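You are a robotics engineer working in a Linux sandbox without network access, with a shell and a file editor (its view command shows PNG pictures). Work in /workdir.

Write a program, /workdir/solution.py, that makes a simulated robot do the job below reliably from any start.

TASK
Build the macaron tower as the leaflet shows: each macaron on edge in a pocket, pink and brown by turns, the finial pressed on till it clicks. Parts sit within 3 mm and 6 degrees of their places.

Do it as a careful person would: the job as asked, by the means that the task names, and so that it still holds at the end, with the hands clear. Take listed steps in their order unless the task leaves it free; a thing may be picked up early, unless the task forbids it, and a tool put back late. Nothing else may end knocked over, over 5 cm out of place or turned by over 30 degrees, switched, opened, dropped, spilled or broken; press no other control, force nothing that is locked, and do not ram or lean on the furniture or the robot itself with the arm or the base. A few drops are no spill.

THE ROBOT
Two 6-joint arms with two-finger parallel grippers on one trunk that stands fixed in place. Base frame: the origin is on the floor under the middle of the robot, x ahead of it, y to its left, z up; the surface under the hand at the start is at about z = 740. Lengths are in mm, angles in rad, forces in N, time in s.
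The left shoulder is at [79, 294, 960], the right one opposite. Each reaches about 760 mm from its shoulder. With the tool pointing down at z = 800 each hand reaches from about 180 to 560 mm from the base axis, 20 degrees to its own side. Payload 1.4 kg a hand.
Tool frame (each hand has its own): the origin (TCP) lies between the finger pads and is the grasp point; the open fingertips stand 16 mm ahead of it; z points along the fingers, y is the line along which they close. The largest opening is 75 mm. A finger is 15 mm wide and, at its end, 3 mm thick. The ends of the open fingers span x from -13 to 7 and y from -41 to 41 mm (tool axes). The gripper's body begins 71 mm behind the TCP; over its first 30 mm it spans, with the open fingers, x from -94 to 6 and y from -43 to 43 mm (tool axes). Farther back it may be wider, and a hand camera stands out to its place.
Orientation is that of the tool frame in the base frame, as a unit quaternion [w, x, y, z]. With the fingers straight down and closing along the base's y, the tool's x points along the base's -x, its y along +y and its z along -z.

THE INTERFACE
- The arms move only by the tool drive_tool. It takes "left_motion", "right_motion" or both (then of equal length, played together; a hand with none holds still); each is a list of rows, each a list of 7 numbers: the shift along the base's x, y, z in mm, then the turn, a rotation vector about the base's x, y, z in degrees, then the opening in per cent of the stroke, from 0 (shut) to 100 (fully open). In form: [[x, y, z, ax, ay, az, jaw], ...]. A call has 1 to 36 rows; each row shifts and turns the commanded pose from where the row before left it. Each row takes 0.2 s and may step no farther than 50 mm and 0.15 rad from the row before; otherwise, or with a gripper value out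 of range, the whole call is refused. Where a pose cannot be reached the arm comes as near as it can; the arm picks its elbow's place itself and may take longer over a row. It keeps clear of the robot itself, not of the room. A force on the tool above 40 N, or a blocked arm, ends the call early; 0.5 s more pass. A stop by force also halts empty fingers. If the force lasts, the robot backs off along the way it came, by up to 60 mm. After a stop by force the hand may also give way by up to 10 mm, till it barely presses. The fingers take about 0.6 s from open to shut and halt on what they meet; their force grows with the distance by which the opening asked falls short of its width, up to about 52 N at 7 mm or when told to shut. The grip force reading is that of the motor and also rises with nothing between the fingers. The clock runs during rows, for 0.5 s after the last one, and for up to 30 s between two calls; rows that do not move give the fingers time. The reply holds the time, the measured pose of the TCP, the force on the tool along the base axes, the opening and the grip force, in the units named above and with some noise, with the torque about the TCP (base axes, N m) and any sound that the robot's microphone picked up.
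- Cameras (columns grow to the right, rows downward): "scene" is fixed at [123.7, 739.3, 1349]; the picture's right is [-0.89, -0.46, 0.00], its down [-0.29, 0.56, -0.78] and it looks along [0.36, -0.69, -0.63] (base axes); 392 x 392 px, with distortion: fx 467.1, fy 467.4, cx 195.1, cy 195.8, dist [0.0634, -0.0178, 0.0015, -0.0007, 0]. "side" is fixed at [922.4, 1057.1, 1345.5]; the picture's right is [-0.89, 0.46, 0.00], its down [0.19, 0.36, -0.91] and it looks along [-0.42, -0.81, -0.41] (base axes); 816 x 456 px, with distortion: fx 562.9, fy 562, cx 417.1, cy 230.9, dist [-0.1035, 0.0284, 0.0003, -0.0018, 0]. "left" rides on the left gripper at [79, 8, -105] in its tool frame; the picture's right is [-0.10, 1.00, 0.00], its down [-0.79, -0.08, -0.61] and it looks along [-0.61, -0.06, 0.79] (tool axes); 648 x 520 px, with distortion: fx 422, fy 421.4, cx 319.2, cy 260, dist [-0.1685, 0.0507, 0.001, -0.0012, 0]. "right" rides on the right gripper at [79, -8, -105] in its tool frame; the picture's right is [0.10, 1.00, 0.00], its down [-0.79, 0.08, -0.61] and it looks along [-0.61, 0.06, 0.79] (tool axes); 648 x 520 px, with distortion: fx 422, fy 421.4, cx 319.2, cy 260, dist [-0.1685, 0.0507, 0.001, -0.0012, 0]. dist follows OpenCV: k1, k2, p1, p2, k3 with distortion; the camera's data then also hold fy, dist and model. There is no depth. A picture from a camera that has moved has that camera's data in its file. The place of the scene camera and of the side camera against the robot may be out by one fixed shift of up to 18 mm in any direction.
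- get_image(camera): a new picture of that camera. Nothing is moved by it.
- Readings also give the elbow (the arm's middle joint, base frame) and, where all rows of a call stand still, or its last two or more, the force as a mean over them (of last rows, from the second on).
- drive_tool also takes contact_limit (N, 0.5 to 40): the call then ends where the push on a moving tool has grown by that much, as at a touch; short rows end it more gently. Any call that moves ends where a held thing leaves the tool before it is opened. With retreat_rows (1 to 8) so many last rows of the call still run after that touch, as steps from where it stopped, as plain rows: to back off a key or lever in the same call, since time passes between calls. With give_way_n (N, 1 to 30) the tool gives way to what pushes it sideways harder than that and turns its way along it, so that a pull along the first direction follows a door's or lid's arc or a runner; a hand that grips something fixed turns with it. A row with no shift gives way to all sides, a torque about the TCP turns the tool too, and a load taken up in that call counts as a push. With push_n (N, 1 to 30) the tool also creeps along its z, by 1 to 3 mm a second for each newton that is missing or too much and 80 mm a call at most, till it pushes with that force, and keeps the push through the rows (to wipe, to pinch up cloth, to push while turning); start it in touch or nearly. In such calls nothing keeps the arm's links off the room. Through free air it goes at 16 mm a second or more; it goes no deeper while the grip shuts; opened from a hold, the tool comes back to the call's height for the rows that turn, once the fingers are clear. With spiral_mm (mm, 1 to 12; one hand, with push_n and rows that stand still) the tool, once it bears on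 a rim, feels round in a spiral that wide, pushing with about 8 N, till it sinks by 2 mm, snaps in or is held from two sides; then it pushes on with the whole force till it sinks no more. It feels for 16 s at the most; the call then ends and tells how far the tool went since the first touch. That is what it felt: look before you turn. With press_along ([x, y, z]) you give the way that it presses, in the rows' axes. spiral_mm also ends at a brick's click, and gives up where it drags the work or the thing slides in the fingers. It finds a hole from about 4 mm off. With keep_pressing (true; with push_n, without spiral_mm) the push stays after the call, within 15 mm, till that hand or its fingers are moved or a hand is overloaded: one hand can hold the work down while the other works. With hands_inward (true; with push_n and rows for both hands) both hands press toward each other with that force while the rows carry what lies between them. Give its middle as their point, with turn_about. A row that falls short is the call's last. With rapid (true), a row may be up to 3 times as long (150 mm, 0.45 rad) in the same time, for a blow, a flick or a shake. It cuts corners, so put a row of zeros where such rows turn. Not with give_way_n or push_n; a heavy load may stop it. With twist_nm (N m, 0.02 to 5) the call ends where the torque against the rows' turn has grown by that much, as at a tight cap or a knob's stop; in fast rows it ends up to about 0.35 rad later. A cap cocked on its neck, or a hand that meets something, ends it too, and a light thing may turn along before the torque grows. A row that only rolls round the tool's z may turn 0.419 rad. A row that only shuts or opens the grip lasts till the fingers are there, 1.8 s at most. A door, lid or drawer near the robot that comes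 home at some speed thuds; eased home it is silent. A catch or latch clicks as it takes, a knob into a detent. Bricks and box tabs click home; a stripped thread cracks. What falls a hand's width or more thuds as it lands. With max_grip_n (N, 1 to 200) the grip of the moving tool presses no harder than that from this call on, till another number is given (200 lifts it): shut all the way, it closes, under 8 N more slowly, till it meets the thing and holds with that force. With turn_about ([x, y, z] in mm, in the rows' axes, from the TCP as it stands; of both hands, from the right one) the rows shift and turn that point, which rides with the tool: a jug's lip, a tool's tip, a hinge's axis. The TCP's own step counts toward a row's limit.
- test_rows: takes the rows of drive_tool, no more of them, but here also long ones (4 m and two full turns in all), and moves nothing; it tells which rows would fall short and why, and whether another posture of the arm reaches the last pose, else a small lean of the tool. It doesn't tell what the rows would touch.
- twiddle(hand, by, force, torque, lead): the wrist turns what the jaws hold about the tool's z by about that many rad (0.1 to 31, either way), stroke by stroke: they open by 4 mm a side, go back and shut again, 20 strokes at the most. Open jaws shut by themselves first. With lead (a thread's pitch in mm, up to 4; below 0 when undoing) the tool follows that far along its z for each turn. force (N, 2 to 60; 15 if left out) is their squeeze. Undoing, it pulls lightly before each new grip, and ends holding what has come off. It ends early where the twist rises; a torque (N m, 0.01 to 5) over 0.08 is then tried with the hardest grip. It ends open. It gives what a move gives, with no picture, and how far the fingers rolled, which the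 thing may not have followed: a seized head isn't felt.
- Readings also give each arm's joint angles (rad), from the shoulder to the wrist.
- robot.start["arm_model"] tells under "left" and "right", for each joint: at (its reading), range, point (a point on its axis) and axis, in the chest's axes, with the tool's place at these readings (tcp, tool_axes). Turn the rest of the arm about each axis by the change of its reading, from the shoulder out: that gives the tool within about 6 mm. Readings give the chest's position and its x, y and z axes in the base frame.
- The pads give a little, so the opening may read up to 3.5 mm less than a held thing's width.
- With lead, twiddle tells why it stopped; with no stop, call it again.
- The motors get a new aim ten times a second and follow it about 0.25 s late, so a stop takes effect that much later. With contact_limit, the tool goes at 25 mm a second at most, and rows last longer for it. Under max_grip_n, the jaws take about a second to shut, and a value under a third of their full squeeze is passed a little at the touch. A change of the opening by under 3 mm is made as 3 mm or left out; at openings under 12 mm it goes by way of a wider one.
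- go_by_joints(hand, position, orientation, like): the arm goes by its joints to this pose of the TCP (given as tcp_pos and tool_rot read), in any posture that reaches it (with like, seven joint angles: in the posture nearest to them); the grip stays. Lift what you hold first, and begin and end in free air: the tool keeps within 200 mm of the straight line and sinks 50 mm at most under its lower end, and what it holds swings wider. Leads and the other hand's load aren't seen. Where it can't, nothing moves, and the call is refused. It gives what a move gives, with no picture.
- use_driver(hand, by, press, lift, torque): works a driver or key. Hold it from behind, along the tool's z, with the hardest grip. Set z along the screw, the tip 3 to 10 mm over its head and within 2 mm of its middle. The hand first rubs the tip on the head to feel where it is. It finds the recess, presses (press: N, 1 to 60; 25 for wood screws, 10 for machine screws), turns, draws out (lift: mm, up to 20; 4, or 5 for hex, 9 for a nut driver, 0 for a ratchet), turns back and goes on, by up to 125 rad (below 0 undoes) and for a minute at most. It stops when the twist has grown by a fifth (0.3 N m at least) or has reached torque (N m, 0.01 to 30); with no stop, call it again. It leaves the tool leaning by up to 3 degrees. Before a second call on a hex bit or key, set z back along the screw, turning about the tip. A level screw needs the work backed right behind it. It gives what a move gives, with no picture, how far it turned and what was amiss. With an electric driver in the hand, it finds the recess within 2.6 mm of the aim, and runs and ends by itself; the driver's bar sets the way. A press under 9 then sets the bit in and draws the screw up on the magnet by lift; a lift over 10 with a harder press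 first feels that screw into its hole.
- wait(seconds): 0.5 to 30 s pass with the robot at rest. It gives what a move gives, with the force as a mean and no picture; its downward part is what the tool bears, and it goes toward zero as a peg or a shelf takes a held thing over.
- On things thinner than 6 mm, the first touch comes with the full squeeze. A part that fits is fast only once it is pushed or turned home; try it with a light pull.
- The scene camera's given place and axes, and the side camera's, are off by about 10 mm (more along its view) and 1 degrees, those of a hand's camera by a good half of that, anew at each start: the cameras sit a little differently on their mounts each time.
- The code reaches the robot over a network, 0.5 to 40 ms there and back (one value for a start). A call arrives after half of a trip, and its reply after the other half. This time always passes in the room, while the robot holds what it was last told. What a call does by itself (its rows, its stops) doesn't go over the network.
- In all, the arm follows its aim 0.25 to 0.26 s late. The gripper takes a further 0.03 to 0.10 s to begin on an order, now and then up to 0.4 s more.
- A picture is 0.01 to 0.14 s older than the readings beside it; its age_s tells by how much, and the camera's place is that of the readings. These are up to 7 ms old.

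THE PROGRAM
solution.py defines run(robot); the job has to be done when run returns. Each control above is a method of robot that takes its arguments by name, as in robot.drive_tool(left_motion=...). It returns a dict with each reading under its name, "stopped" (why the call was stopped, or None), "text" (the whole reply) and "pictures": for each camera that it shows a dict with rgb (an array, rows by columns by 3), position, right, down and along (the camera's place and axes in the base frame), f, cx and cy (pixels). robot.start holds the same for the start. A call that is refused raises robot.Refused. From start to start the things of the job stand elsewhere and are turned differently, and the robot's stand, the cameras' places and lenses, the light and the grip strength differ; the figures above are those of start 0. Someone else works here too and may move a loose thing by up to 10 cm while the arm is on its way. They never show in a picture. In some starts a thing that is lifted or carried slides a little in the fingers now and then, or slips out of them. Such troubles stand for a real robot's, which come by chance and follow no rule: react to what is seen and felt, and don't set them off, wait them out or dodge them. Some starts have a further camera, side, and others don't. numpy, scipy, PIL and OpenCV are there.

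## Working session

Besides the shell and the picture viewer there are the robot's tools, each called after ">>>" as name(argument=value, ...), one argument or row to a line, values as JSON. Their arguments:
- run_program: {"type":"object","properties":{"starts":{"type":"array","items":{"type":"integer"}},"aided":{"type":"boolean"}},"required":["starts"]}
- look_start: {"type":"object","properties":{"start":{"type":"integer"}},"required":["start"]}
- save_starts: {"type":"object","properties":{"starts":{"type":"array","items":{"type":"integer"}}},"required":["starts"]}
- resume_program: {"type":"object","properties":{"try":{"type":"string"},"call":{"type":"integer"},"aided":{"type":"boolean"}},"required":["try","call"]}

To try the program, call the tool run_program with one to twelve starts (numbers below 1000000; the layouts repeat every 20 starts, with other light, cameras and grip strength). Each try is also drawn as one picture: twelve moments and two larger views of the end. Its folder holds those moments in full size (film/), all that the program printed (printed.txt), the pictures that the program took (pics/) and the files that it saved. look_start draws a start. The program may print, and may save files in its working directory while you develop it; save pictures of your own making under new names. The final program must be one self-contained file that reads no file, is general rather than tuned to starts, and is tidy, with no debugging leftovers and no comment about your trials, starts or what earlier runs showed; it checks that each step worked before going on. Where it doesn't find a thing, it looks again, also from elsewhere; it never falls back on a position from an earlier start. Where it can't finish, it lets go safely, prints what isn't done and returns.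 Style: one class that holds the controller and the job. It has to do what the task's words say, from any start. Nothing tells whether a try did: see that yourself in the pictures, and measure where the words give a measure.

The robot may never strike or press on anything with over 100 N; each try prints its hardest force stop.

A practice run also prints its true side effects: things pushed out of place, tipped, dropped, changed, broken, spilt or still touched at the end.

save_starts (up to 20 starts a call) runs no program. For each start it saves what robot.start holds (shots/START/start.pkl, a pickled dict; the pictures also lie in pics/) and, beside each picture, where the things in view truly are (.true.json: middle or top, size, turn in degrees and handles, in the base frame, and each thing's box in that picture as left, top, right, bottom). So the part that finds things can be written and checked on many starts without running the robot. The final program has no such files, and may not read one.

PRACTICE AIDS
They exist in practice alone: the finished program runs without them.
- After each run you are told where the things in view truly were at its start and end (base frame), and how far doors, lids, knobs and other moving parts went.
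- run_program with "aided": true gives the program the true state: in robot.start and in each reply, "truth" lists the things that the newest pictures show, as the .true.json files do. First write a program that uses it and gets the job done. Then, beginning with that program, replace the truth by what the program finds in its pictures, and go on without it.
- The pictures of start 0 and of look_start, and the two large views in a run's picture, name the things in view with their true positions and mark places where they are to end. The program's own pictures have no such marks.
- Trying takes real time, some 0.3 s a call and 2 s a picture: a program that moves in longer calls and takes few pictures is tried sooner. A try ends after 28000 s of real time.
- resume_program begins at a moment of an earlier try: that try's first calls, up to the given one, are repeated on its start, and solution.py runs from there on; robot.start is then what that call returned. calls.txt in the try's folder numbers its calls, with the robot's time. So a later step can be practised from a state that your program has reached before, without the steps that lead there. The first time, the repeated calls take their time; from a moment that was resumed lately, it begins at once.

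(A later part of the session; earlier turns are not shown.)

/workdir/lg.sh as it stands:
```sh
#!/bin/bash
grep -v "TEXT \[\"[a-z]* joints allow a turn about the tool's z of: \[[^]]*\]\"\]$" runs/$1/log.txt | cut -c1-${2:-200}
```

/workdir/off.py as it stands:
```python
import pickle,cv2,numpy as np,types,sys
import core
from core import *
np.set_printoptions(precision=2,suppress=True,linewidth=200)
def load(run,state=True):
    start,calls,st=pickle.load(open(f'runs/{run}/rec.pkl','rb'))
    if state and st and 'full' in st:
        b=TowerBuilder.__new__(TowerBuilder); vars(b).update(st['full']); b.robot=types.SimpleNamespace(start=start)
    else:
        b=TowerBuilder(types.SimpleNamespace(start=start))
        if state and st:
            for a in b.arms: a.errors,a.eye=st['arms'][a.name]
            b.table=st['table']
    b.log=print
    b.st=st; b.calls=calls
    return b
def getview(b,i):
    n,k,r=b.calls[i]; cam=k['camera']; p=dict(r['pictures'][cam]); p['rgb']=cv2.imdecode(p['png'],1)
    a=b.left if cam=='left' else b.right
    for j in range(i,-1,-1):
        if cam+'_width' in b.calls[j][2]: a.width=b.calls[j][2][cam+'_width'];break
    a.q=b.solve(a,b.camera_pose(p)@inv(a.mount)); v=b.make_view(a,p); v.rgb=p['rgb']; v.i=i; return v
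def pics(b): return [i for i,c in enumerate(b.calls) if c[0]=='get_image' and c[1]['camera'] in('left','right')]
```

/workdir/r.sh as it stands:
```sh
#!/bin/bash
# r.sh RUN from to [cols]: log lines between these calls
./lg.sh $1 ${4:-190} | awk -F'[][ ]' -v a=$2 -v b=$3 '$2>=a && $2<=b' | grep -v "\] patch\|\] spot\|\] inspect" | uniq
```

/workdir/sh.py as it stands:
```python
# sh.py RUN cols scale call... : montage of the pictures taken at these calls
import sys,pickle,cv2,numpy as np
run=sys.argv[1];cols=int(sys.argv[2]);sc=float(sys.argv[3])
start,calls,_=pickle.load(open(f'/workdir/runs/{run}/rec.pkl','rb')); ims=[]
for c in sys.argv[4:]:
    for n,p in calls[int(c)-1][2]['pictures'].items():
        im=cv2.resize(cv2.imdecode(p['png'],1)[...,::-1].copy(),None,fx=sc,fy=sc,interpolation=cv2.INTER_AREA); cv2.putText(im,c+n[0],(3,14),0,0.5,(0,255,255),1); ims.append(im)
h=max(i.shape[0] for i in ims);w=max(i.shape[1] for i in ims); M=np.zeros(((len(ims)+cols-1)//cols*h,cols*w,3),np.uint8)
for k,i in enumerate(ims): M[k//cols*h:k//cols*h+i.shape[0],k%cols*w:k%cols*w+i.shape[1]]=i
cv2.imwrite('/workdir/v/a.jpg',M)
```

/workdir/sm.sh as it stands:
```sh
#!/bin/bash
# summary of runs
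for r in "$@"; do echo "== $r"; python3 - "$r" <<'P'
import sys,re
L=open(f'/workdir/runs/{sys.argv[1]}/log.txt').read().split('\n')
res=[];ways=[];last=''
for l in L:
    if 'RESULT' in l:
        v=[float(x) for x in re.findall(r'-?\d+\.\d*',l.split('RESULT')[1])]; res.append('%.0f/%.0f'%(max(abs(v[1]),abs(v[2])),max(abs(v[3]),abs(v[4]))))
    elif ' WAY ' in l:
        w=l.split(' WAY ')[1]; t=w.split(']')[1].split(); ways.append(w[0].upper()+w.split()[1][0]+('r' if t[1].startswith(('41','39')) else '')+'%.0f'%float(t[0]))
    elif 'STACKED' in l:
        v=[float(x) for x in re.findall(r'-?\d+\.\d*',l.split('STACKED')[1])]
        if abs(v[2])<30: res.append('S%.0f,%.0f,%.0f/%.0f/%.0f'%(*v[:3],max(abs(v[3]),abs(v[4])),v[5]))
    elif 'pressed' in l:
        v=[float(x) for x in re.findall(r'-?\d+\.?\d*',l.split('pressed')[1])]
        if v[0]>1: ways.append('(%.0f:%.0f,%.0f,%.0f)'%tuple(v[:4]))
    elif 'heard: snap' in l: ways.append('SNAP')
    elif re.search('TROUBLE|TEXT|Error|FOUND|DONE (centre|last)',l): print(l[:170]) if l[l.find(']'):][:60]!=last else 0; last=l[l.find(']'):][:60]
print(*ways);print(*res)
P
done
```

>>> run_program(
  starts=[42,45,51,53,54,58,47,48,56,59,41,43],
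)

```text
start 42: the program ran to its end; ended at 3229 s after 1590 calls; force stops 0; side effects: none; picture: runs/031_start42/film.png
truly, at the start (base frame, mm): large tier middle [547.0, 40.0, 785.0], turned -98.0 degrees; pink macaron middle [362.0, 237.0, 765.0], turned -90.0 degrees; brown macaron middle [418.0, 236.0, 765.0], turned -90.0 degrees; pink macaron middle [363.0, 303.0, 765.0], turned -90.0 degrees; brown macaron middle [419.0, 302.0, 765.0], turned -90.0 degrees; pink macaron middle [363.0, 369.0, 765.0], turned -90.0 degrees; brown macaron middle [419.0, 368.0, 765.0], turned -90.0 degrees; pink macaron middle [364.0, 435.0, 765.0], turned -90.0 degrees; brown macaron middle [420.0, 434.0, 765.0], turned -90.0 degrees; medium tier middle [614.0, 313.0, 774.0], turned 69.0 degrees; green macaron middle [453.0, -275.0, 765.0], turned -84.0 degrees; green macaron middle [446.0, -209.0, 765.0], turned -84.0 degrees; green macaron middle [439.0, -144.0, 765.0], turned -84.0 degrees; green macaron middle [398.0, -281.0, 765.0], turned -84.0 degrees; green macaron middle [390.0, -215.0, 765.0], turned -84.0 degrees; green macaron middle [383.0, -150.0, 765.0], turned -84.0 degrees
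truly, at the end (base frame, mm): large tier middle [519.0, 44.0, 785.0], turned -110.0 degrees; pink macaron middle [552.0, -24.0, 787.0], turned -155.0 degrees; brown macaron middle [543.0, 115.0, 787.0], turned -20.0 degrees; pink macaron middle [450.0, 9.0, 787.0], turned 114.0 degrees; brown macaron middle [591.0, 16.0, 787.0], turned -111.0 degrees; pink macaron middle [588.0, 74.0, 787.0], turned 115.0 degrees; brown macaron middle [492.0, -26.0, 787.0], turned 160.0 degrees; pink macaron middle [486.0, 111.0, 787.0], turned -155.0 degrees; brown macaron middle [448.0, 68.0, 787.0], turned 68.0 degrees; medium tier middle [519.0, 44.0, 852.0], turned 26.0 degrees; green macaron middle [494.0, 92.0, 843.0], turned 26.0 degrees; green macaron middle [546.0, -7.0, 843.0], turned -154.0 degrees; green macaron middle [576.0, 38.0, 843.0], turned -94.0 degrees; green macaron middle [488.0, -2.0, 843.0], turned 146.0 degrees; green macaron middle [464.0, 50.0, 843.0], turned -95.0 degrees; green macaron middle [551.0, 90.0, 843.0], turned -36.0 degrees
EXC

start 45: the program ran to its end; ended at 855 s after 290 calls; force stops 0; side effects: none; picture: runs/031_start45/film.png
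truly, at the start (base frame, mm): large tier middle [399.0, -82.0, 785.0], turned 0.0 degrees; pink macaron middle [246.0, 92.0, 765.0], turned -91.0 degrees; brown macaron middle [302.0, 91.0, 765.0], turned -91.0 degrees; pink macaron middle [247.0, 158.0, 765.0], turned -91.0 degrees; brown macaron middle [303.0, 157.0, 765.0], turned -91.0 degrees; pink macaron middle [247.0, 224.0, 765.0], turned -91.0 degrees; brown macaron middle [303.0, 223.0, 765.0], turned -91.0 degrees; pink macaron middle [248.0, 290.0, 765.0], turned -91.0 degrees; brown macaron middle [304.0, 289.0, 765.0], turned -91.0 degrees; medium tier middle [460.0, 201.0, 774.0], turned 6.0 degrees; green macaron middle [340.0, -454.0, 765.0], turned -92.0 degrees; green macaron middle [342.0, -388.0, 765.0], turned -92.0 degrees; green macaron middle [345.0, -322.0, 765.0], turned -92.0 degrees; green macaron middle [284.0, -452.0, 765.0], turned -92.0 degrees; green macaron middle [286.0, -386.0, 765.0], turned -92.0 degrees; green macaron middle [289.0, -320.0, 765.0], turned -92.0 degrees
truly, at the end (base frame, mm): large tier middle [329.0, -65.0, 785.0], turned -4.0 degrees; pink macaron middle [238.0, 92.0, 763.0], turned -89.0 degrees; brown macaron middle [301.0, 91.0, 765.0], turned -91.0 degrees; pink macaron middle [273.0, 95.0, 765.0], turned -74.0 degrees; brown macaron middle [302.0, 157.0, 765.0], turned -91.0 degrees; pink macaron middle [322.0, -141.0, 787.0], turned -3.0 degrees; brown macaron middle [303.0, 223.0, 765.0], turned -91.0 degrees; pink macaron middle [405.0, -69.0, 787.0], turned -94.0 degrees; brown macaron middle [304.0, 289.0, 765.0], turned -91.0 degrees; medium tier middle [460.0, 201.0, 774.0], turned 6.0 degrees; green macaron middle [340.0, -454.0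, 765.0], turned -92.0 degrees; green macaron middle [342.0, -388.0, 765.0], turned -92.0 degrees; green macaron middle [345.0, -322.0, 765.0], turned -92.0 degrees; green macaron middle [284.0, -452.0, 765.0], turned -92.0 degrees; green macaron middle [286.0, -386.0, 765.0], turned -92.0 degrees; green macaron middle [289.0, -320.0, 765.0], turned -92.0 degrees
EXC

start 51: the program ran to its end; ended at 994 s after 537 calls; force stops 0; side effects: none; picture: runs/031_start51/film.png
truly, at the start (base frame, mm): large tier middle [352.0, 9.0, 785.0], turned -98.0 degrees; pink macaron middle [205.0, 182.0, 765.0], turned -95.0 degrees; brown macaron middle [260.0, 178.0, 765.0], turned -95.0 degrees; pink macaron middle [210.0, 248.0, 765.0], turned -95.0 degrees; brown macaron middle [266.0, 243.0, 765.0], turned -95.0 degrees; pink macaron middle [215.0, 314.0, 765.0], turned -95.0 degrees; brown macaron middle [271.0, 309.0, 765.0], turned -95.0 degrees; pink macaron middle [221.0, 380.0, 765.0], turned -95.0 degrees; brown macaron middle [277.0, 375.0, 765.0], turned -95.0 degrees; medium tier middle [449.0, 291.0, 774.0], turned -155.0 degrees; green macaron middle [284.0, -311.0, 765.0], turned -82.0 degrees; green macaron middle [275.0, -245.0, 765.0], turned -82.0 degrees; green macaron middle [266.0, -180.0, 765.0], turned -82.0 degrees; green macaron middle [228.0, -318.0, 765.0], turned -82.0 degrees; green macaron middle [219.0, -253.0, 765.0], turned -82.0 degrees; green macaron middle [211.0, -187.0, 765.0], turned -82.0 degrees
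truly, at the end (base frame, mm): large tier middle [329.0, -4.0, 785.0], turned -100.0 degrees; pink macaron middle [267.0, -49.0, 787.0], turned -55.0 degrees; brown macaron middle [344.0, 71.0, 787.0], turned 170.0 degrees; pink macaron middle [391.0, 39.0, 787.0], turned -55.0 degrees; brown macaron middle [403.0, -18.0, 787.0], turned -100.0 degrees; pink macaron middle [286.0, 58.0, 787.0], turned -145.0 degrees; brown macaron middle [256.0, 11.0, 787.0], turned 80.0 degrees; pink macaron middle [373.0, -67.0, 787.0], turned 35.0 degrees; brown macaron middle [319.0, -78.0, 787.0], turned 170.0 degrees; medium tier middle [330.0, -4.0, 852.0], turned 125.0 degrees; green macaron middle [285.0, -37.0, 843.0], turned -55.0 degrees; green macaron middle [376.0, 27.0, 843.0], turned 125.0 degrees; green macaron middle [279.0, 21.0, 843.0], turned -115.0 degrees; green macaron middle [323.0, 51.0, 843.0], turned 5.0 degrees; green macaron middle [381.0, -27.0, 843.0], turned 65.0 degrees; green macaron middle [332.0, -60.0, 843.0], turned 5.0 degrees
BUILT

start 53: the program ran to its end; ended at 1214 s after 695 calls; force stops 0; side effects: none; picture: runs/031_start53/film.png
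truly, at the start (base frame, mm): large tier middle [462.0, -101.0, 785.0], turned -89.0 degrees; pink macaron middle [319.0, 66.0, 765.0], turned -85.0 degrees; brown macaron middle [375.0, 71.0, 765.0], turned -85.0 degrees; pink macaron middle [313.0, 131.0, 765.0], turned -85.0 degrees; brown macaron middle [369.0, 137.0, 765.0], turned -85.0 degrees; pink macaron middle [307.0, 197.0, 765.0], turned -85.0 degrees; brown macaron middle [362.0, 202.0, 765.0], turned -85.0 degrees; pink macaron middle [300.0, 263.0, 765.0], turned -85.0 degrees; brown macaron middle [356.0, 268.0, 765.0], turned -85.0 degrees; medium tier middle [523.0, 158.0, 774.0], turned 161.0 degrees; green macaron middle [347.0, -423.0, 765.0], turned -93.0 degrees; green macaron middle [350.0, -357.0, 765.0], turned -93.0 degrees; green macaron middle [353.0, -291.0, 765.0], turned -93.0 degrees; green macaron middle [291.0, -420.0, 765.0], turned -93.0 degrees; green macaron middle [294.0, -354.0, 765.0], turned -93.0 degrees; green macaron middle [297.0, -288.0, 765.0], turned -93.0 degrees
truly, at the end (base frame, mm): large tier middle [372.0, -91.0, 785.0], turned -90.0 degrees; pink macaron middle [448.0, -93.0, 787.0], turned -90.0 degrees; brown macaron middle [425.0, -37.0, 787.0], turned 135.0 degrees; pink macaron middle [373.0, -14.0, 787.0], turned 1.0 degrees; brown macaron middle [427.0, -144.0, 787.0], turned -136.0 degrees; pink macaron middle [373.0, -168.0, 787.0], turned 180.0 degrees; brown macaron middle [319.0, -36.0, 787.0], turned -135.0 degrees; pink macaron middle [295.0, -93.0, 787.0], turned -90.0 degrees; brown macaron middle [317.0, -142.0, 787.0], turned -45.0 degrees; medium tier middle [372.0, -91.0, 852.0], turned 120.0 degrees; green macaron middle [325.0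, -63.0, 843.0], turned 60.0 degrees; green macaron middle [421.0, -119.0, 843.0], turned 60.0 degrees; green macaron middle [372.0, -148.0, 843.0], turned 180.0 degrees; green macaron middle [421.0, -63.0, 843.0], turned 120.0 degrees; green macaron middle [374.0, -34.0, 843.0], turned 0.0 degrees; green macaron middle [324.0, -118.0, 843.0], turned -60.0 degrees
BUILT

start 54: the program ran to its end; ended at 917 s after 517 calls; force stops 0; side effects: none; picture: runs/031_start54/film.png
truly, at the start (base frame, mm): large tier middle [362.0, -7.0, 785.0], turned 84.0 degrees; pink macaron middle [234.0, 190.0, 765.0], turned -84.0 degrees; brown macaron middle [289.0, 196.0, 765.0], turned -84.0 degrees; pink macaron middle [227.0, 255.0, 765.0], turned -84.0 degrees; brown macaron middle [282.0, 261.0, 765.0], turned -84.0 degrees; pink macaron middle [220.0, 321.0, 765.0], turned -84.0 degrees; brown macaron middle [275.0, 327.0, 765.0], turned -84.0 degrees; pink macaron middle [212.0, 387.0, 765.0], turned -84.0 degrees; brown macaron middle [268.0, 393.0, 765.0], turned -84.0 degrees; medium tier middle [437.0, 223.0, 774.0], turned 96.0 degrees; green macaron middle [279.0, -306.0, 765.0], turned -92.0 degrees; green macaron middle [282.0, -241.0, 765.0], turned -92.0 degrees; green macaron middle [284.0, -175.0, 765.0], turned -92.0 degrees; green macaron middle [223.0, -304.0, 765.0], turned -92.0 degrees; green macaron middle [226.0, -239.0, 765.0], turned -92.0 degrees; green macaron middle [228.0, -173.0, 765.0], turned -92.0 degrees
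truly, at the end (base frame, mm): large tier middle [355.0, -10.0, 785.0], turned 82.0 degrees; pink macaron middle [401.0, -70.0, 787.0], turned -143.0 degrees; brown macaron middle [346.0, -85.0, 787.0], turned -7.0 degrees; pink macaron middle [413.0, 37.0, 787.0], turned -53.0 degrees; brown macaron middle [367.0, 65.0, 787.0], turned 172.0 degrees; pink macaron middle [293.0, -56.0, 787.0], turned -52.0 degrees; brown macaron middle [280.0, -1.0, 787.0], turned 83.0 degrees; pink macaron middle [310.0, 50.0, 787.0], turned -143.0 degrees; brown macaron middle [431.0, -22.0, 787.0], turned 83.0 degrees; medium tier middle [355.0, -10.0, 852.0], turned 7.0 degrees; green macaron middle [398.0, 24.0, 843.0], turned 127.0 degrees; green macaron middle [350.0, 46.0, 843.0], turned -173.0 degrees; green macaron middle [303.0, 13.0, 843.0], turned -113.0 degrees; green macaron middle [361.0, -65.0, 843.0], turned -173.0 degrees; green macaron middle [309.0, -43.0, 843.0], turned -52.0 degrees; green macaron middle [407.0, -30.0, 843.0], turned -112.0 degrees
BUILT

start 58: the program ran to its end; ended at 948 s after 525 calls; force stops 0; side effects: none; picture: runs/031_start58/film.png
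truly, at the start (base frame, mm): large tier middle [313.0, 45.0, 785.0], turned 91.0 degrees; pink macaron middle [225.0, 217.0, 765.0], turned -92.0 degrees; brown macaron middle [281.0, 215.0, 765.0], turned -92.0 degrees; pink macaron middle [228.0, 283.0, 765.0], turned -92.0 degrees; brown macaron middle [284.0, 281.0, 765.0], turned -92.0 degrees; pink macaron middle [230.0, 349.0, 765.0], turned -92.0 degrees; brown macaron middle [286.0, 347.0, 765.0], turned -92.0 degrees; pink macaron middle [233.0, 415.0, 765.0], turned -92.0 degrees; brown macaron middle [289.0, 413.0, 765.0], turned -92.0 degrees; medium tier middle [430.0, 313.0, 774.0], turned 88.0 degrees; green macaron middle [300.0, -319.0, 765.0], turned -80.0 degrees; green macaron middle [289.0, -254.0, 765.0], turned -80.0 degrees; green macaron middle [278.0, -189.0, 765.0], turned -80.0 degrees; green macaron middle [245.0, -329.0, 765.0], turned -80.0 degrees; green macaron middle [234.0, -264.0, 765.0], turned -80.0 degrees; green macaron middle [222.0, -199.0, 765.0], turned -80.0 degrees
truly, at the end (base frame, mm): large tier middle [314.0, 0.0, 785.0], turned 85.0 degrees; pink macaron middle [388.0, -9.0, 787.0], turned -95.0 degrees; brown macaron middle [362.0, -60.0, 787.0], turned -140.0 degrees; pink macaron middle [309.0, -77.0, 787.0], turned -5.0 degrees; brown macaron middle [371.0, 49.0, 787.0], turned 130.0 degrees; pink macaron middle [238.0, 7.0, 787.0], turned 84.0 degrees; brown macaron middle [255.0, -50.0, 787.0], turned -50.0 degrees; pink macaron middle [322.0, 76.0, 787.0], turned 175.0 degrees; brown macaron middle [264.0, 57.0, 787.0], turned -140.0 degrees; medium tier middle [314.0, 0.0, 852.0], turned 85.0 degrees; green macaron middle [345.0, 45.0, 843.0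], turned -35.0 degrees; green macaron middle [283.0, -49.0, 843.0], turned 145.0 degrees; green macaron middle [291.0, 50.0, 843.0], turned -155.0 degrees; green macaron middle [259.0, 6.0, 843.0], turned 84.0 degrees; green macaron middle [370.0, -5.0, 843.0], turned 84.0 degrees; green macaron middle [336.0, -51.0, 843.0], turned 25.0 degrees
BUILT

start 47: the program ran to its end; ended at 899 s after 517 calls; force stops 0; side effects: none; picture: runs/031_start47/film.png
truly, at the start (base frame, mm): large tier middle [451.0, 8.0, 785.0], turned 87.0 degrees; pink macaron middle [326.0, 172.0, 765.0], turned -82.0 degrees; brown macaron middle [381.0, 179.0, 765.0], turned -82.0 degrees; pink macaron middle [317.0, 237.0, 765.0], turned -82.0 degrees; brown macaron middle [373.0, 245.0, 765.0], turned -82.0 degrees; pink macaron middle [308.0, 302.0, 765.0], turned -82.0 degrees; brown macaron middle [364.0, 310.0, 765.0], turned -82.0 degrees; pink macaron middle [299.0, 368.0, 765.0], turned -82.0 degrees; brown macaron middle [355.0, 375.0, 765.0], turned -82.0 degrees; medium tier middle [533.0, 308.0, 774.0], turned 85.0 degrees; green macaron middle [354.0, -282.0, 765.0], turned -87.0 degrees; green macaron middle [351.0, -216.0, 765.0], turned -87.0 degrees; green macaron middle [347.0, -150.0, 765.0], turned -87.0 degrees; green macaron middle [298.0, -284.0, 765.0], turned -87.0 degrees; green macaron middle [295.0, -219.0, 765.0], turned -87.0 degrees; green macaron middle [291.0, -153.0, 765.0], turned -87.0 degrees
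truly, at the end (base frame, mm): large tier middle [372.0, 11.0, 785.0], turned 86.0 degrees; pink macaron middle [321.0, 67.0, 787.0], turned 41.0 degrees; brown macaron middle [447.0, 8.0, 787.0], turned -94.0 degrees; pink macaron middle [429.0, 59.0, 787.0], turned -49.0 degrees; brown macaron middle [368.0, -65.0, 787.0], turned -3.0 degrees; pink macaron middle [315.0, -39.0, 787.0], turned -49.0 degrees; brown macaron middle [297.0, 18.0, 787.0], turned -94.0 degrees; pink macaron middle [421.0, -47.0, 787.0], turned 41.0 degrees; brown macaron middle [376.0, 88.0, 787.0], turned 176.0 degrees; medium tier middle [371.0, 12.0, 852.0], turned -141.0 degrees; green macaron middle [352.0, -40.0, 843.0], turned -21.0 degrees; green macaron middle [428.0, 19.0, 843.0], turned 99.0 degrees; green macaron middle [406.0, -31.0, 843.0], turned -141.0 degrees; green macaron middle [337.0, 55.0, 843.0], turned 40.0 degrees; green macaron middle [315.0, 1.0, 843.0], turned -81.0 degrees; green macaron middle [392.0, 62.0, 843.0], turned -21.0 degrees
BUILT

start 48: the program ran to its end; ended at 945 s after 536 calls; force stops 0; side effects: none; picture: runs/031_start48/film.png
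truly, at the start (base frame, mm): large tier middle [475.0, 110.0, 785.0], turned -90.0 degrees; pink macaron middle [291.0, 265.0, 765.0], turned -92.0 degrees; brown macaron middle [347.0, 264.0, 765.0], turned -92.0 degrees; pink macaron middle [293.0, 331.0, 765.0], turned -92.0 degrees; brown macaron middle [349.0, 330.0, 765.0], turned -92.0 degrees; pink macaron middle [294.0, 397.0, 765.0], turned -92.0 degrees; brown macaron middle [350.0, 396.0, 765.0], turned -92.0 degrees; pink macaron middle [296.0, 463.0, 765.0], turned -92.0 degrees; brown macaron middle [352.0, 462.0, 765.0], turned -92.0 degrees; medium tier middle [552.0, 339.0, 774.0], turned -112.0 degrees; green macaron middle [383.0, -206.0, 765.0], turned -90.0 degrees; green macaron middle [383.0, -140.0, 765.0], turned -90.0 degrees; green macaron middle [384.0, -74.0, 765.0], turned -90.0 degrees; green macaron middle [327.0, -206.0, 765.0], turned -90.0 degrees; green macaron middle [327.0, -140.0, 765.0], turned -90.0 degrees; green macaron middle [328.0, -74.0, 765.0], turned -90.0 degrees
truly, at the end (base frame, mm): large tier middle [362.0, 90.0, 785.0], turned -105.0 degrees; pink macaron middle [427.0, 126.0, 787.0], turned -60.0 degrees; brown macaron middle [382.0, 162.0, 787.0], turned -15.0 degrees; pink macaron middle [295.0, 53.0, 787.0], turned 120.0 degrees; brown macaron middle [342.0, 16.0, 787.0], turned 165.0 degrees; pink macaron middle [400.0, 23.0, 787.0], turned -151.0 degrees; brown macaron middle [288.0, 110.0, 787.0], turned 75.0 degrees; pink macaron middle [324.0, 156.0, 787.0], turned -151.0 degrees; brown macaron middle [435.0, 69.0, 787.0], turned 74.0 degrees; medium tier middle [362.0, 90.0, 852.0], turned -61.0 degrees; green macaron middle [362.0, 34.0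, 843.0], turned 179.0 degrees; green macaron middle [312.0, 118.0, 843.0], turned -121.0 degrees; green macaron middle [362.0, 147.0, 843.0], turned -1.0 degrees; green macaron middle [313.0, 65.0, 843.0], turned -61.0 degrees; green macaron middle [411.0, 115.0, 843.0], turned -61.0 degrees; green macaron middle [407.0, 59.0, 843.0], turned -121.0 degrees
BUILT

start 56: the program ran to its end; ended at 968 s after 547 calls; force stops 0; side effects: none; picture: runs/031_start56/film.png
truly, at the start (base frame, mm): large tier middle [486.0, 163.0, 785.0], turned 174.0 degrees; pink macaron middle [276.0, 272.0, 765.0], turned -82.0 degrees; brown macaron middle [331.0, 280.0, 765.0], turned -82.0 degrees; pink macaron middle [267.0, 337.0, 765.0], turned -82.0 degrees; brown macaron middle [322.0, 345.0, 765.0], turned -82.0 degrees; pink macaron middle [258.0, 403.0, 765.0], turned -82.0 degrees; brown macaron middle [313.0, 410.0, 765.0], turned -82.0 degrees; pink macaron middle [249.0, 468.0, 765.0], turned -82.0 degrees; brown macaron middle [304.0, 476.0, 765.0], turned -82.0 degrees; medium tier middle [518.0, 430.0, 774.0], turned -177.0 degrees; green macaron middle [340.0, -146.0, 765.0], turned -85.0 degrees; green macaron middle [335.0, -80.0, 765.0], turned -85.0 degrees; green macaron middle [330.0, -15.0, 765.0], turned -85.0 degrees; green macaron middle [284.0, -151.0, 765.0], turned -85.0 degrees; green macaron middle [279.0, -85.0, 765.0], turned -85.0 degrees; green macaron middle [274.0, -19.0, 765.0], turned -85.0 degrees
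truly, at the end (base frame, mm): large tier middle [428.0, 153.0, 785.0], turned 177.0 degrees; pink macaron middle [378.0, 209.0, 787.0], turned 42.0 degrees; brown macaron middle [431.0, 230.0, 787.0], turned -3.0 degrees; pink macaron middle [483.0, 204.0, 787.0], turned 132.0 degrees; brown macaron middle [422.0, 76.0, 787.0], turned -3.0 degrees; pink macaron middle [480.0, 98.0, 787.0], turned -138.0 degrees; brown macaron middle [505.0, 147.0, 787.0], turned -94.0 degrees; pink macaron middle [371.0, 104.0, 787.0], turned 132.0 degrees; brown macaron middle [353.0, 158.0, 787.0], turned 87.0 degrees; medium tier middle [428.0, 153.0, 852.0], turned -108.0 degrees; green macaron middle [414.0, 208.0, 843.0], turned 12.0 degrees; green macaron middle [468.0, 192.0, 843.0], turned -48.0 degrees; green macaron middle [440.0, 99.0, 843.0], turned 12.0 degrees; green macaron middle [374.0, 170.0, 843.0], turned -108.0 degrees; green macaron middle [481.0, 139.0, 843.0], turned -108.0 degrees; green macaron middle [388.0, 116.0, 843.0], turned -48.0 degrees
BUILT

start 59: the program ran to its end; ended at 906 s after 508 calls; force stops 0; side effects: none; picture: runs/031_start59/film.png
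truly, at the start (base frame, mm): large tier middle [478.0, -43.0, 785.0], turned -97.0 degrees; pink macaron middle [352.0, 148.0, 765.0], turned -95.0 degrees; brown macaron middle [407.0, 144.0, 765.0], turned -95.0 degrees; pink macaron middle [357.0, 214.0, 765.0], turned -95.0 degrees; brown macaron middle [413.0, 210.0, 765.0], turned -95.0 degrees; pink macaron middle [362.0, 280.0, 765.0], turned -95.0 degrees; brown macaron middle [418.0, 275.0, 765.0], turned -95.0 degrees; pink macaron middle [367.0, 346.0, 765.0], turned -95.0 degrees; brown macaron middle [423.0, 341.0, 765.0], turned -95.0 degrees; medium tier middle [595.0, 225.0, 774.0], turned 31.0 degrees; green macaron middle [424.0, -375.0, 765.0], turned -84.0 degrees; green macaron middle [416.0, -309.0, 765.0], turned -84.0 degrees; green macaron middle [409.0, -244.0, 765.0], turned -84.0 degrees; green macaron middle [368.0, -381.0, 765.0], turned -84.0 degrees; green macaron middle [361.0, -315.0, 765.0], turned -84.0 degrees; green macaron middle [354.0, -250.0, 765.0], turned -84.0 degrees
truly, at the end (base frame, mm): large tier middle [434.0, -25.0, 785.0], turned -98.0 degrees; pink macaron middle [481.0, -85.0, 787.0], turned -143.0 degrees; brown macaron middle [358.0, -15.0, 787.0], turned -98.0 degrees; pink macaron middle [494.0, 20.0, 787.0], turned -53.0 degrees; brown macaron middle [447.0, 49.0, 787.0], turned -8.0 degrees; pink macaron middle [372.0, -69.0, 787.0], turned 126.0 degrees; brown macaron middle [425.0, -101.0, 787.0], turned 170.0 degrees; pink macaron middle [390.0, 36.0, 787.0], turned -143.0 degrees; brown macaron middle [509.0, -38.0, 787.0], turned -98.0 degrees; medium tier middle [434.0, -26.0, 852.0], turned 127.0 degrees; green macaron middle [442.0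, -82.0, 843.0], turned 7.0 degrees; green macaron middle [427.0, 29.0, 843.0], turned 7.0 degrees; green macaron middle [479.0, 9.0, 843.0], turned -53.0 degrees; green macaron middle [391.0, -61.0, 843.0], turned -53.0 degrees; green macaron middle [486.0, -50.0, 843.0], turned 67.0 degrees; green macaron middle [383.0, -2.0, 843.0], turned -113.0 degrees
BUILT

start 41: the program ran to its end; ended at 1224 s after 489 calls; force stops 0; side effects: none; picture: runs/031_start41/film.png
truly, at the start (base frame, mm): large tier middle [448.0, -108.0, 785.0], turned 87.0 degrees; pink macaron middle [366.0, 91.0, 765.0], turned -91.0 degrees; brown macaron middle [422.0, 90.0, 765.0], turned -91.0 degrees; pink macaron middle [366.0, 157.0, 765.0], turned -91.0 degrees; brown macaron middle [422.0, 156.0, 765.0], turned -91.0 degrees; pink macaron middle [367.0, 223.0, 765.0], turned -91.0 degrees; brown macaron middle [423.0, 222.0, 765.0], turned -91.0 degrees; pink macaron middle [367.0, 289.0, 765.0], turned -91.0 degrees; brown macaron middle [423.0, 288.0, 765.0], turned -91.0 degrees; medium tier middle [557.0, 109.0, 774.0], turned 170.0 degrees; green macaron middle [421.0, -442.0, 765.0], turned -84.0 degrees; green macaron middle [414.0, -377.0, 765.0], turned -84.0 degrees; green macaron middle [407.0, -311.0, 765.0], turned -84.0 degrees; green macaron middle [365.0, -448.0, 765.0], turned -84.0 degrees; green macaron middle [358.0, -383.0, 765.0], turned -84.0 degrees; green macaron middle [351.0, -317.0, 765.0], turned -84.0 degrees
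truly, at the end (base frame, mm): large tier middle [414.0, -82.0, 785.0], turned 94.0 degrees; pink macaron middle [462.0, -24.0, 787.0], turned -41.0 degrees; brown macaron middle [490.0, -75.0, 787.0], turned 94.0 degrees; pink macaron middle [471.0, -134.0, 787.0], turned -131.0 degrees; brown macaron middle [417.0, -159.0, 787.0], turned -176.0 degrees; pink macaron middle [363.0, -138.0, 787.0], turned -41.0 degrees; brown macaron middle [410.0, -6.0, 787.0], turned 4.0 degrees; pink macaron middle [358.0, -32.0, 787.0], turned 49.0 degrees; brown macaron middle [339.0, -87.0, 787.0], turned 94.0 degrees; medium tier middle [414.0, -83.0, 852.0], turned 139.0 degrees; green macaron middle [421.0, -442.0, 765.0], turned -84.0 degrees; green macaron middle [450.0, -39.0, 843.0], turned 139.0 degrees; green macaron middle [378.0, -125.0, 843.0], turned -41.0 degrees; green macaron middle [365.0, -448.0, 765.0], turned -84.0 degrees; green macaron middle [468.0, -95.0, 843.0], turned 79.0 degrees; green macaron middle [393.0, -31.0, 843.0], turned 19.0 degrees
EXC

start 43: the program ran to its end; ended at 992 s after 341 calls; force stops 0; side effects: mac large2 on the floor; picture: runs/031_start43/film.png
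truly, at the start (base frame, mm): large tier middle [452.0, 101.0, 785.0], turned -75.0 degrees; pink macaron middle [348.0, 285.0, 765.0], turned -91.0 degrees; brown macaron middle [404.0, 284.0, 765.0], turned -91.0 degrees; pink macaron middle [348.0, 351.0, 765.0], turned -91.0 degrees; brown macaron middle [404.0, 350.0, 765.0], turned -91.0 degrees; pink macaron middle [349.0, 417.0, 765.0], turned -91.0 degrees; brown macaron middle [405.0, 416.0, 765.0], turned -91.0 degrees; pink macaron middle [350.0, 483.0, 765.0], turned -91.0 degrees; brown macaron middle [406.0, 482.0, 765.0], turned -91.0 degrees; medium tier middle [543.0, 345.0, 774.0], turned -95.0 degrees; green macaron middle [418.0, -205.0, 765.0], turned -89.0 degrees; green macaron middle [417.0, -139.0, 765.0], turned -89.0 degrees; green macaron middle [415.0, -73.0, 765.0], turned -89.0 degrees; green macaron middle [362.0, -207.0, 765.0], turned -89.0 degrees; green macaron middle [361.0, -141.0, 765.0], turned -89.0 degrees; green macaron middle [359.0, -75.0, 765.0], turned -89.0 degrees
truly, at the end (base frame, mm): large tier middle [419.0, 91.0, 785.0], turned -90.0 degrees; pink macaron middle [364.0, 145.0, 787.0], turned -135.0 degrees; brown macaron middle [404.0, 284.0, 765.0], turned -91.0 degrees; pink macaron middle [382.0, -416.0, 21.0], turned 95.0 degrees; brown macaron middle [495.0, 93.0, 787.0], turned -89.0 degrees; pink macaron middle [474.0, 40.0, 787.0], turned 45.0 degrees; brown macaron middle [405.0, 416.0, 765.0], turned -91.0 degrees; pink macaron middle [473.0, 143.0, 787.0], turned 135.0 degrees; brown macaron middle [406.0, 482.0, 765.0], turned -91.0 degrees; medium tier middle [543.0, 345.0, 774.0], turned -95.0 degrees; green macaron middle [418.0, -205.0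, 765.0], turned -89.0 degrees; green macaron middle [417.0, -139.0, 765.0], turned -89.0 degrees; green macaron middle [415.0, -73.0, 765.0], turned -89.0 degrees; green macaron middle [362.0, -207.0, 765.0], turned -89.0 degrees; green macaron middle [361.0, -141.0, 765.0], turned -89.0 degrees; green macaron middle [359.0, -75.0, 765.0], turned -89.0 degrees
EXC
```

```bash
cd /workdir; ./sm.sh 031_start42 031_start45 031_start41 031_start43 | cut -c1-420
```

```text
== 031_start42
[49 p22 102s] FOUND 18 [array([544.9 ,  45.04, 767.25]), array([608.51, 323.26, 745.25]), array([ 672.14, -174.84,  745.25]), array([ 626.21, -390.99,  748.46])] 741.25
[60 p24 138s] DONE centre [416.06  23.53 766.7 ]
[70 p26 167s] TROUBLE the large tier isn't where it was
[241 p58 468s] TROUBLE the brown macaron isn't where it was
[411 p93 759s] TROUBLE no hand can bring a green macaron to its place
[464 p105 884s] TROUBLE the small tier isn't where it was
    raise RuntimeError("the step never came to an end")
RuntimeError: the step never came to an end
Ll3 Lb2 Lb0 Rb9 Lp5 Lp4 Lb3 Lb2 Lp1 Lp0 Lbr4 Lb0 Lm6 (7:-0,1,1) Rg15 Rg0 Rg4 Rg6 Rg4 Rg3 Lg5 Rs17 (7:-1,0,1) Ry0 Ly4 Ry6 Ry0 Ly4 Rf8 Rf2 Lf3 Lf1 Lf1 Lf1 Lf1 Lf1 Lf1 Lf1 Lf1 Lf1 Lf1 Lf1 Lf1 Lf1 Lf1 Lf1 Lf1 Lf1 Lf1 Lf1 Lf1 Lf1 Lf1 Lf1 Lf1 Lf1 Lf1 Lf1 Lf1 Lf1 Lf1 Lf1 Lf1 Lf1 Lf1 Lf1 Lf1 Lf1 Lf1 Lf1 Lf1 Lf1 Lf1 Lf1 Lf1 Lf1 Lf1 Lf1 Lf1 Lf1 Lf1 Lf1 Lf1 Lf1 Lf1 Lf1 Lf1 Lf1
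1/1 2/0 2/1 2/0 3/0 2/1 2/0 3/1 2/1 2/1 2/0 3/2 3/1 1/1 2/2 2/1 S3,2,0/0/-0 1/1 3/1 1/1 3/0 1/0 0/2 2/4 1/0 2/0 1/1 2/3 2/2 S-0,0,0/0/-0 2/1 5/1 1/4 2/2 2/2 2/1
== 031_start45
[49 p22 116s] FOUND 18 [array([406.01, -72.45, 767.08]), array([457.69, 212.85, 745.08]), array([ 617.68, -367.95,  745.08]), array([ 504.78, -452.05,  752.85])] 741.08
[61 p24 165s] DONE centre [334.01 -56.92 768.82]
[70 p25 190s] TEXT ['stopped in row 12 (left hand): the held thing left the tool; the commanded pose is now the measured one']
[70 p25 190s] TROUBLE the left arm was stopped: stopped in row 12 (left hand): the held thing left the tool; the commanded pose is now the measured one
[176 p62 464s] TROUBLE the pink macaron isn't where it was
    raise RuntimeError(f"the {thing.name} isn't where it was")
RuntimeError: the pink macaron isn't where it was
Rl0 Lp1 Lp2 Lp2 Lpr4 Lpr4 Lpr5
1/1 1/1
== 031_start41
[52 p24 128s] TROUBLE not all tiers were found
[149 p68 374s] FOUND 18 [array([ 449.05, -108.73,  767.34]), array([568.22, 823.09, 745.34]), array([ 732.9 , -438.96,  745.34]), array([ 576.66, -302.92,  746.96])] 741.
[161 p70 422s] DONE centre [414.95 -81.32 768.85]
[195 p77 489s] TROUBLE the brown macaron isn't in the left hand as it should be
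[351 p107 742s] TROUBLE no hand can bring a medium tier to its place
[473 p133 971s] TROUBLE the green macaron doesn't stand in its pocket
[473 p133 971s] TROUBLE no hand can bring a green macaron to its place
    raise RuntimeError(f"no hand can bring a {things[0].name} to its place")
RuntimeError: no hand can bring a green macaron to its place
Rl0 Rb3 Lb10 Rb5 Rp1 Rpr7 Lp2 Lb1 Lb1 Lp0 Lm6 (7:-0,1,1) Rg1 Rg0 Rg0 Rgr3
1/1 2/1 3/1 2/1 1/1 1/2 1/1 1/1 1/1 3/0 2/1 1/1 2/0 2/1 1/0 2/1 S-1,1,1/0/-0 2/0 2/0 3/0 1/4
== 031_start43
[49 p22 104s] FOUND 18 [array([447.25,  97.45, 767.85]), array([538.05, 341.82, 745.85]), array([ 628.24, -237.94,  745.85]), array([ 463.45, -295.01,  748.61])] 741.85
[51 p23 128s] TROUBLE the large tier isn't where it was
[64 p26 150s] DONE centre [412.62  84.81 770.06]
[155 p43 300s] TEXT ['heard: thud, thud', 'stopped in row 8 (left hand): the held thing left the tool; the commanded pose is now the measured one']
[155 p43 300s] TROUBLE the left arm was stopped: stopped in row 8 (left hand): the held thing left the tool; the commanded pose is now the measured one
[217 p71 516s] TROUBLE a pink macaron is missing
    raise RuntimeError(f"a {self.missing[-1].name} is missing")
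RuntimeError: a pink macaron is missing
Ll0 Ll2 Lp0 Lp0 Lp0 Lb0 Lp0
2/0 2/1 1/1 2/1
```

```bash
cd /workdir && cat rows.py; ./r.sh 031_start43 144 158 | cut -c1-200; python3 rows.py 031_start43 155; ./r.sh 031_start45 61 80 | cut -c1-200; python3 rows.py 031_start45 70; ./r.sh 031_start45 168 200 | cut -c1-200; python3 sh.py 031_start45 4 0.7 63 73 176 178
```

```text
# rows.py RUN call... : hand path of these drive calls
from off import *
b=load(sys.argv[1])
for c in map(int,sys.argv[2:]):
    i=c-1; n,k,r=b.calls[i]
    if n!='drive_tool': print(c,n); continue
    arm=b.left if 'left_motion' in k else b.right; j=i-1
    while arm.name+'_tcp_pos' not in b.calls[j][2]: j-=1
    P=b.read_pose(arm,b.calls[j][2]); out=[P]
    for row in k[arm.name+'_motion']: P=moved(P,np.r_[row[:3],np.array(row[3:6])*DEG]); out.append(P)
    print(c,arm.name,len(out)-1,'rows',' '.join('%.0f,%.0f,%.0f'%tuple(P[:3,3]) for P in out[::1 if len(out)<16 else 2]),'| end',r[arm.name+'_tcp_pos'],r[arm.name+'_width'],r[arm.name+'_grasp_force'],r['stopped'] and r['stopped'][:20],r['clock'])
[147 p42 284s] refit large tier 141 1.00 [ 0.33 -0.04  1.14  0.01 -0.11 -0.11]
[147 p42 284s] examine brown macaron [(75, 0.78), (35, 0.37), (39, 0.4)]
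[147 p42 284s] RESULT [-0.78  2.32  0.25] [1.15 0.56]
[147 p42 284s] WAY left pink macaron [344.3  350.33 763.89] 0.35 22.00 [-0.32  0.46  2.17  0.54  1.56  1.15] [ 0.73  0.83  1.38  0.93  1.56 -0.14] False False
[149 p43 290s] refit pink macaron 99 1.00 [-2.64 -0.98  3.31 -0.05  0.03 -0.24]
[154 p43 296s] took pink macaron [-0.49  0.37 -1.06  0.04  0.01 -0.19] 21.20 5.40
[155 p43 300s] TEXT ['heard: thud, thud', 'stopped in row 8 (left hand): the held thing left the tool; the commanded pose is now the measured one']
[155 p43 300s] TROUBLE the left arm was stopped: stopped in row 8 (left hand): the held thing left the tool; the commanded pose is now the measured one
155 left 34 rows 342,350,776 342,351,798 345,346,832 355,326,845 364,306,856 372,285,860 379,263,865 384,240,869 387,216,873 389,191,877 388,166,881 386,140,885 382,114,888 376,88,890 370,61,882 362,36,870 364,34,841 364,34,841 | end [363.5, 312.1, 852.6] 0.0 5.1 stopped in row 8 (le 299.5
[61 p24 165s] refit large tier 129 0.93 [-0.    0.    0.03  0.03 -0.01  0.  ]
[61 p24 165s] DONE centre [334.01 -56.92 768.82]
[61 p24 165s] WAY left pink macaron [246.19 161.93 764.93] 1.38 22.00 [ 0.8   0.33  2.36  0.45  1.59 -0.75] [ 1.21  0.91  1.3   0.8   1.84 -1.98] False False
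[64 p25 180s] refit pink macaron 97 1.00 [-0.7  -2.96  3.35 -0.07 -0.93 -0.03]
[69 p25 187s] took pink macaron [ 0.2   0.58 -0.32  0.12  0.16 -0.11] 21.30 1.90
[70 p25 190s] TEXT ['stopped in row 12 (left hand): the held thing left the tool; the commanded pose is now the measured one']
[70 p25 190s] TROUBLE the left arm was stopped: stopped in row 12 (left hand): the held thing left the tool; the commanded pose is now the measured one
70 left 29 rows 244,153,779 244,152,797 247,149,830 266,124,848 282,98,860 296,71,869 307,43,876 316,14,884 322,-16,890 325,-46,897 325,-76,902 322,-105,902 318,-133,891 317,-147,860 317,-148,849 | end [306.5, 47.2, 874.1] 0.0 9.5 stopped in row 12 (l 190.5
[174 p61 455s] refit large tier 114 0.97 [-0.24  0.07  0.62  0.04  0.01 -0.12]
[174 p61 455s] examine pink macaron [(95, 0.97), (41, 0.38), (36, 0.33)]
[174 p61 455s] RESULT [0.28 0.88 0.36] [-0.39  0.7 ]
[174 p61 455s] WAY left pink macaron [240.05  96.48 766.18] 4.21 41.00 [0.77 0.32 2.35 0.47 1.65 1.7 ] [ 0.99  1.01  1.11  1.24  1.79 -0.6 ] False False
[176 p62 464s] refit pink macaron 40 0.42 [-1.38 -3.16 -4.61 -0.15  0.09  1.73]
[176 p62 464s] TROUBLE the pink macaron isn't where it was
```

View /workdir/v/a.jpg

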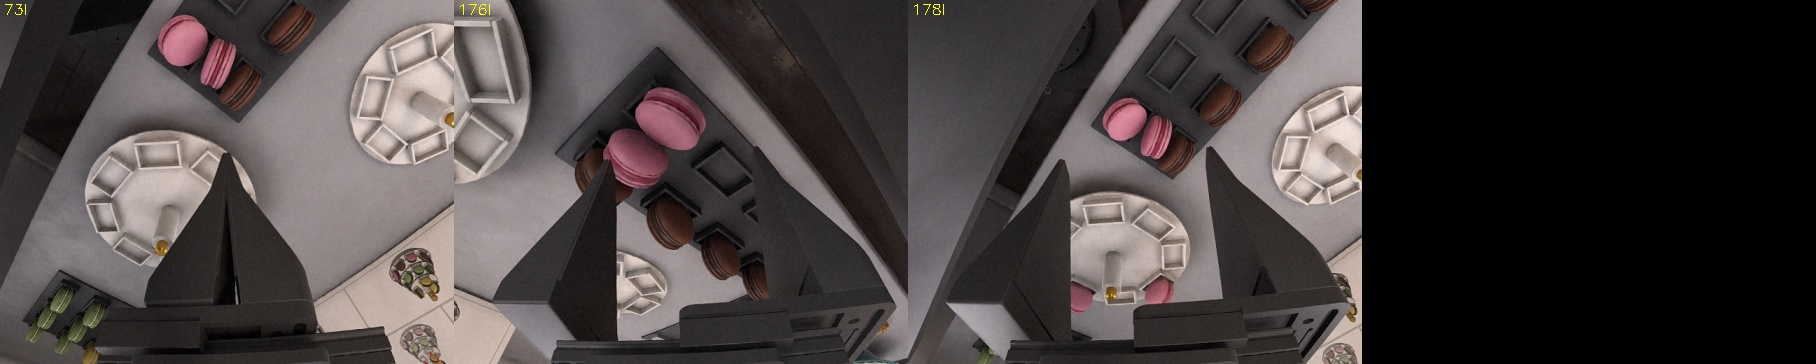

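```bash
cd /workdir; ./r.sh 031_start41 0 150 | grep -v "refit" | cut -c1-200 | head -50; ./r.sh 031_start41 180 200 | cut -c1-200;  ./r.sh 031_start41 455 490 | cut -c1-200 | head -20
```

```text
[52 p24 128s] TROUBLE not all tiers were found
[104 p48 258s] TROUBLE not all tiers were found
[130 p60 323s] cal [0.98 2.27 1.72 1.57 0.89 1.25 1.09 2.68 1.74 1.98 2.02 1.63 1.21]
[130 p60 323s] FOOT [ 740.89 -114.39  739.75] -0.09 0.08 0.08
[130 p60 323s] FOOT [ 671.35 -676.73  739.75] -0.03 0.08 0.08
[133 p61 331s] right medium tier 119 0.98 [-7.6   2.72 -1.52 -0.01  0.01 -2.09]
[133 p61 331s] right medium tier 96 0.80 [ -1.05 695.23  -0.25  -0.14   0.19   1.92]
[135 p62 336s] right large tier 148 0.98 [-4.93 -3.66  0.01 -0.    0.01 -0.79]
[137 p63 341s] right large tier 148 0.99 [-1.67  6.35  1.37  0.    0.   -1.57]
[145 p66 363s] left large tier 149 0.97 [-3.35 -2.48  7.72  0.01  0.    2.36]
[147 p67 368s] left large tier 148 1.00 [-4.83  1.02  5.62 -0.01  0.01 -2.35]
[149 p68 374s] cal [ 1.17  1.95  1.81  1.51  1.1   1.82  1.5   2.11  1.86  1.85  1.71  1.66  1.75  1.89 22.95  1.11  1.44  1.74  2.12]
[149 p68 374s] FOOT [ 742.59 -114.73  741.34] -0.09 0.08 0.08
[149 p68 374s] FOOT [ 671.05 -678.4   741.34] -0.01 0.08 0.08
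[149 p68 374s] FOUND 18 [array([ 449.05, -108.73,  767.34]), array([568.22, 823.09, 745.34]), array([ 732.9 , -438.96,  745.34]), array([ 576.66, -302.92,  746.96])] 741.34
[149 p68 374s] DONE survey [ 449.05 -108.73  767.34]
[149 p68 374s] WAY right large tier [ 449.05 -108.73  767.34] 0.06 22.00 [ 0.54  0.87  1.26  1.03  1.61 -0.83] [ 0.66  0.83  1.34  0.99  1.61 -0.71] False False
[181 p74 452s] refit large tier 111 0.97 [-0.38  0.69  0.91 -0.02  0.04  0.22]
[181 p74 452s] examine brown macaron [(70, 0.72), (43, 0.43), (43, 0.43)]
[181 p74 452s] RESULT [-0.09  1.32  0.4 ] [ 0.68 -0.51]
[181 p74 452s] WAY left brown macaron [425.47 155.73 764.9 ] 9.54 22.00 [ 0.46  0.77  1.6   0.8   1.53 -1.17] [1.04 1.16 0.85 0.73 2.24 0.92] False False
[184 p75 471s] refit brown macaron 98 1.00 [-3.99 -2.72  1.59 -0.07 -0.69 -0.51]
[189 p75 478s] took brown macaron [ 0.39  0.21 -1.37  0.05  0.09 -0.35] 21.40 2.60
[191 p76 486s] refit large tier 85 0.89 [-3.27 -1.25 -1.26 -0.35  0.29 -0.26]
[191 p76 486s] held brown macaron 31 0.74 [-1.95 -0.18  1.99 -0.59  0.37  0.25] 21.40
[195 p77 489s] refit large tier 85 0.84 [ 0.01 -0.11  1.31 -0.14 -0.14  0.02]
[195 p77 489s] held brown macaron 22 0.49 [-3.15  0.51  6.9   0.14  0.3  -1.7 ] 21.40
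[195 p77 489s] held brown macaron 16 0.36 [-4.21  0.23  9.13  0.24 -0.95 -2.49] 21.40
[195 p77 489s] held brown macaron 24 0.51 [ 0.64  0.41  2.77  0.89 -1.35 -1.78] 21.40
[195 p77 489s] held brown macaron 15 0.44 [-8.72  0.26 -1.78  0.42  0.92 -1.25] 21.40
[195 p77 489s] TROUBLE the brown macaron isn't in the left hand as it should be
[455 p130 948s] refit green macaron 104 0.99 [-0.98 -0.19  2.05  0.15 -0.8  -0.01]
[460 p130 955s] took green macaron [ 0.23 -0.71 -0.52 -0.01 -0.16 -0.  ] 40.80 3.30
[462 p131 960s] refit medium tier 84 0.82 [-0.44 -0.42 -1.72 -0.25 -0.02  0.02]
[462 p131 960s] held green macaron 72 1.00 [-0.58  0.1   1.06  0.12  0.43 -0.05] 40.80
[466 p132 964s] refit medium tier 42 0.76 [ 0.92 -1.1  -0.18  0.26  0.15 -0.08]
[466 p132 964s] held green macaron 71 1.00 [-0.08 -0.02  0.13  0.07  0.22 -0.15] 40.80
[473 p133 971s] refit medium tier 67 0.68 [-2.23 -1.63  4.27  0.97 -1.6   2.54]
[473 p133 971s] examine green macaron [(81, 0.94), (76, 0.75), (26, 0.41)]
[473 p133 971s] RESULT [-8.67 -1.49 -1.38] [ 4.06 -2.55]
[473 p133 971s] TROUBLE the green macaron doesn't stand in its pocket
[473 p133 971s] TROUBLE no hand can bring a green macaron to its place
[475 p134 1003s] TROUBLE no hand can bring a green macaron to its place
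[477 p135 1035s] TROUBLE no hand can bring a green macaron to its place
[479 p136 1066s] TROUBLE no hand can bring a green macaron to its place
[481 p137 1098s] TROUBLE no hand can bring a green macaron to its place
[483 p138 1130s] TROUBLE no hand can bring a green macaron to its place
[485 p139 1161s] TROUBLE no hand can bring a green macaron to its place
[487 p140 1193s] TROUBLE no hand can bring a green macaron to its place
[489 p141 1224s] TROUBLE no hand can bring a green macaron to its place
[489 p141 1224s] Traceback (most recent call last):
```

```bash
cd /workdir && python3 sh.py 031_start41 5 0.6 16 18 20 22 24 42 44 46 48 133 191 195 466 473 475;  grep -a "^\[475" runs/031_start41/log.txt | cut -c1-150
```

```text
[475 p134 1003s] patch pink 364 [ 364.39 -141.59  796.66] [0.43 0.64 0.64] 46.48 None
[475 p134 1003s] patch brown 371 [341.44 -92.75 797.43] [ 0.85 -0.13  0.51] 40.00 None
[475 p134 1003s] patch brown 382 [ 409.57 -163.99  798.84] [0.98 0.19 0.01] 30.51 None
[475 p134 1003s] patch green 391 [ 379.22 -128.37  847.27] [0.65 0.76 0.07] 71.86 0.93
[475 p134 1003s] patch yellow 409 [ 465.61 -307.52  765.55] [1.   0.08 0.02] 121.00 1.00
[475 p134 1003s] patch gold 409 [ 469.36 -308.69  764.39] [-0.07  0.79  0.61] 29.57 1.00
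[475 p134 1003s] patch yellow 428 [ 472.46 -369.71  762.59] [0.46 0.65 0.61] 43.52 1.00
[475 p134 1003s] patch gold 428 [ 469.16 -364.01  763.85] [-0.7   0.28  0.65] 32.92 1.00
[475 p134 1003s] patch green 451 [391.89 -39.64 853.53] [-0.26  0.96  0.05] 35.65 None
[475 p134 1003s] patch gold 467 [ 580.52 -306.01  746.09] [0.3  0.95 0.08] 119.64 0.94
[475 p134 1003s] patch green 469 [467.29 -99.76 848.7 ] [-0.97  0.22 -0.06] 65.61 None
[475 p134 1003s] patch green 489 [447.72 -45.37 851.91] [0.65 0.76 0.1 ] 39.26 None
[475 p134 1003s] TROUBLE no hand can bring a green macaron to its place
```

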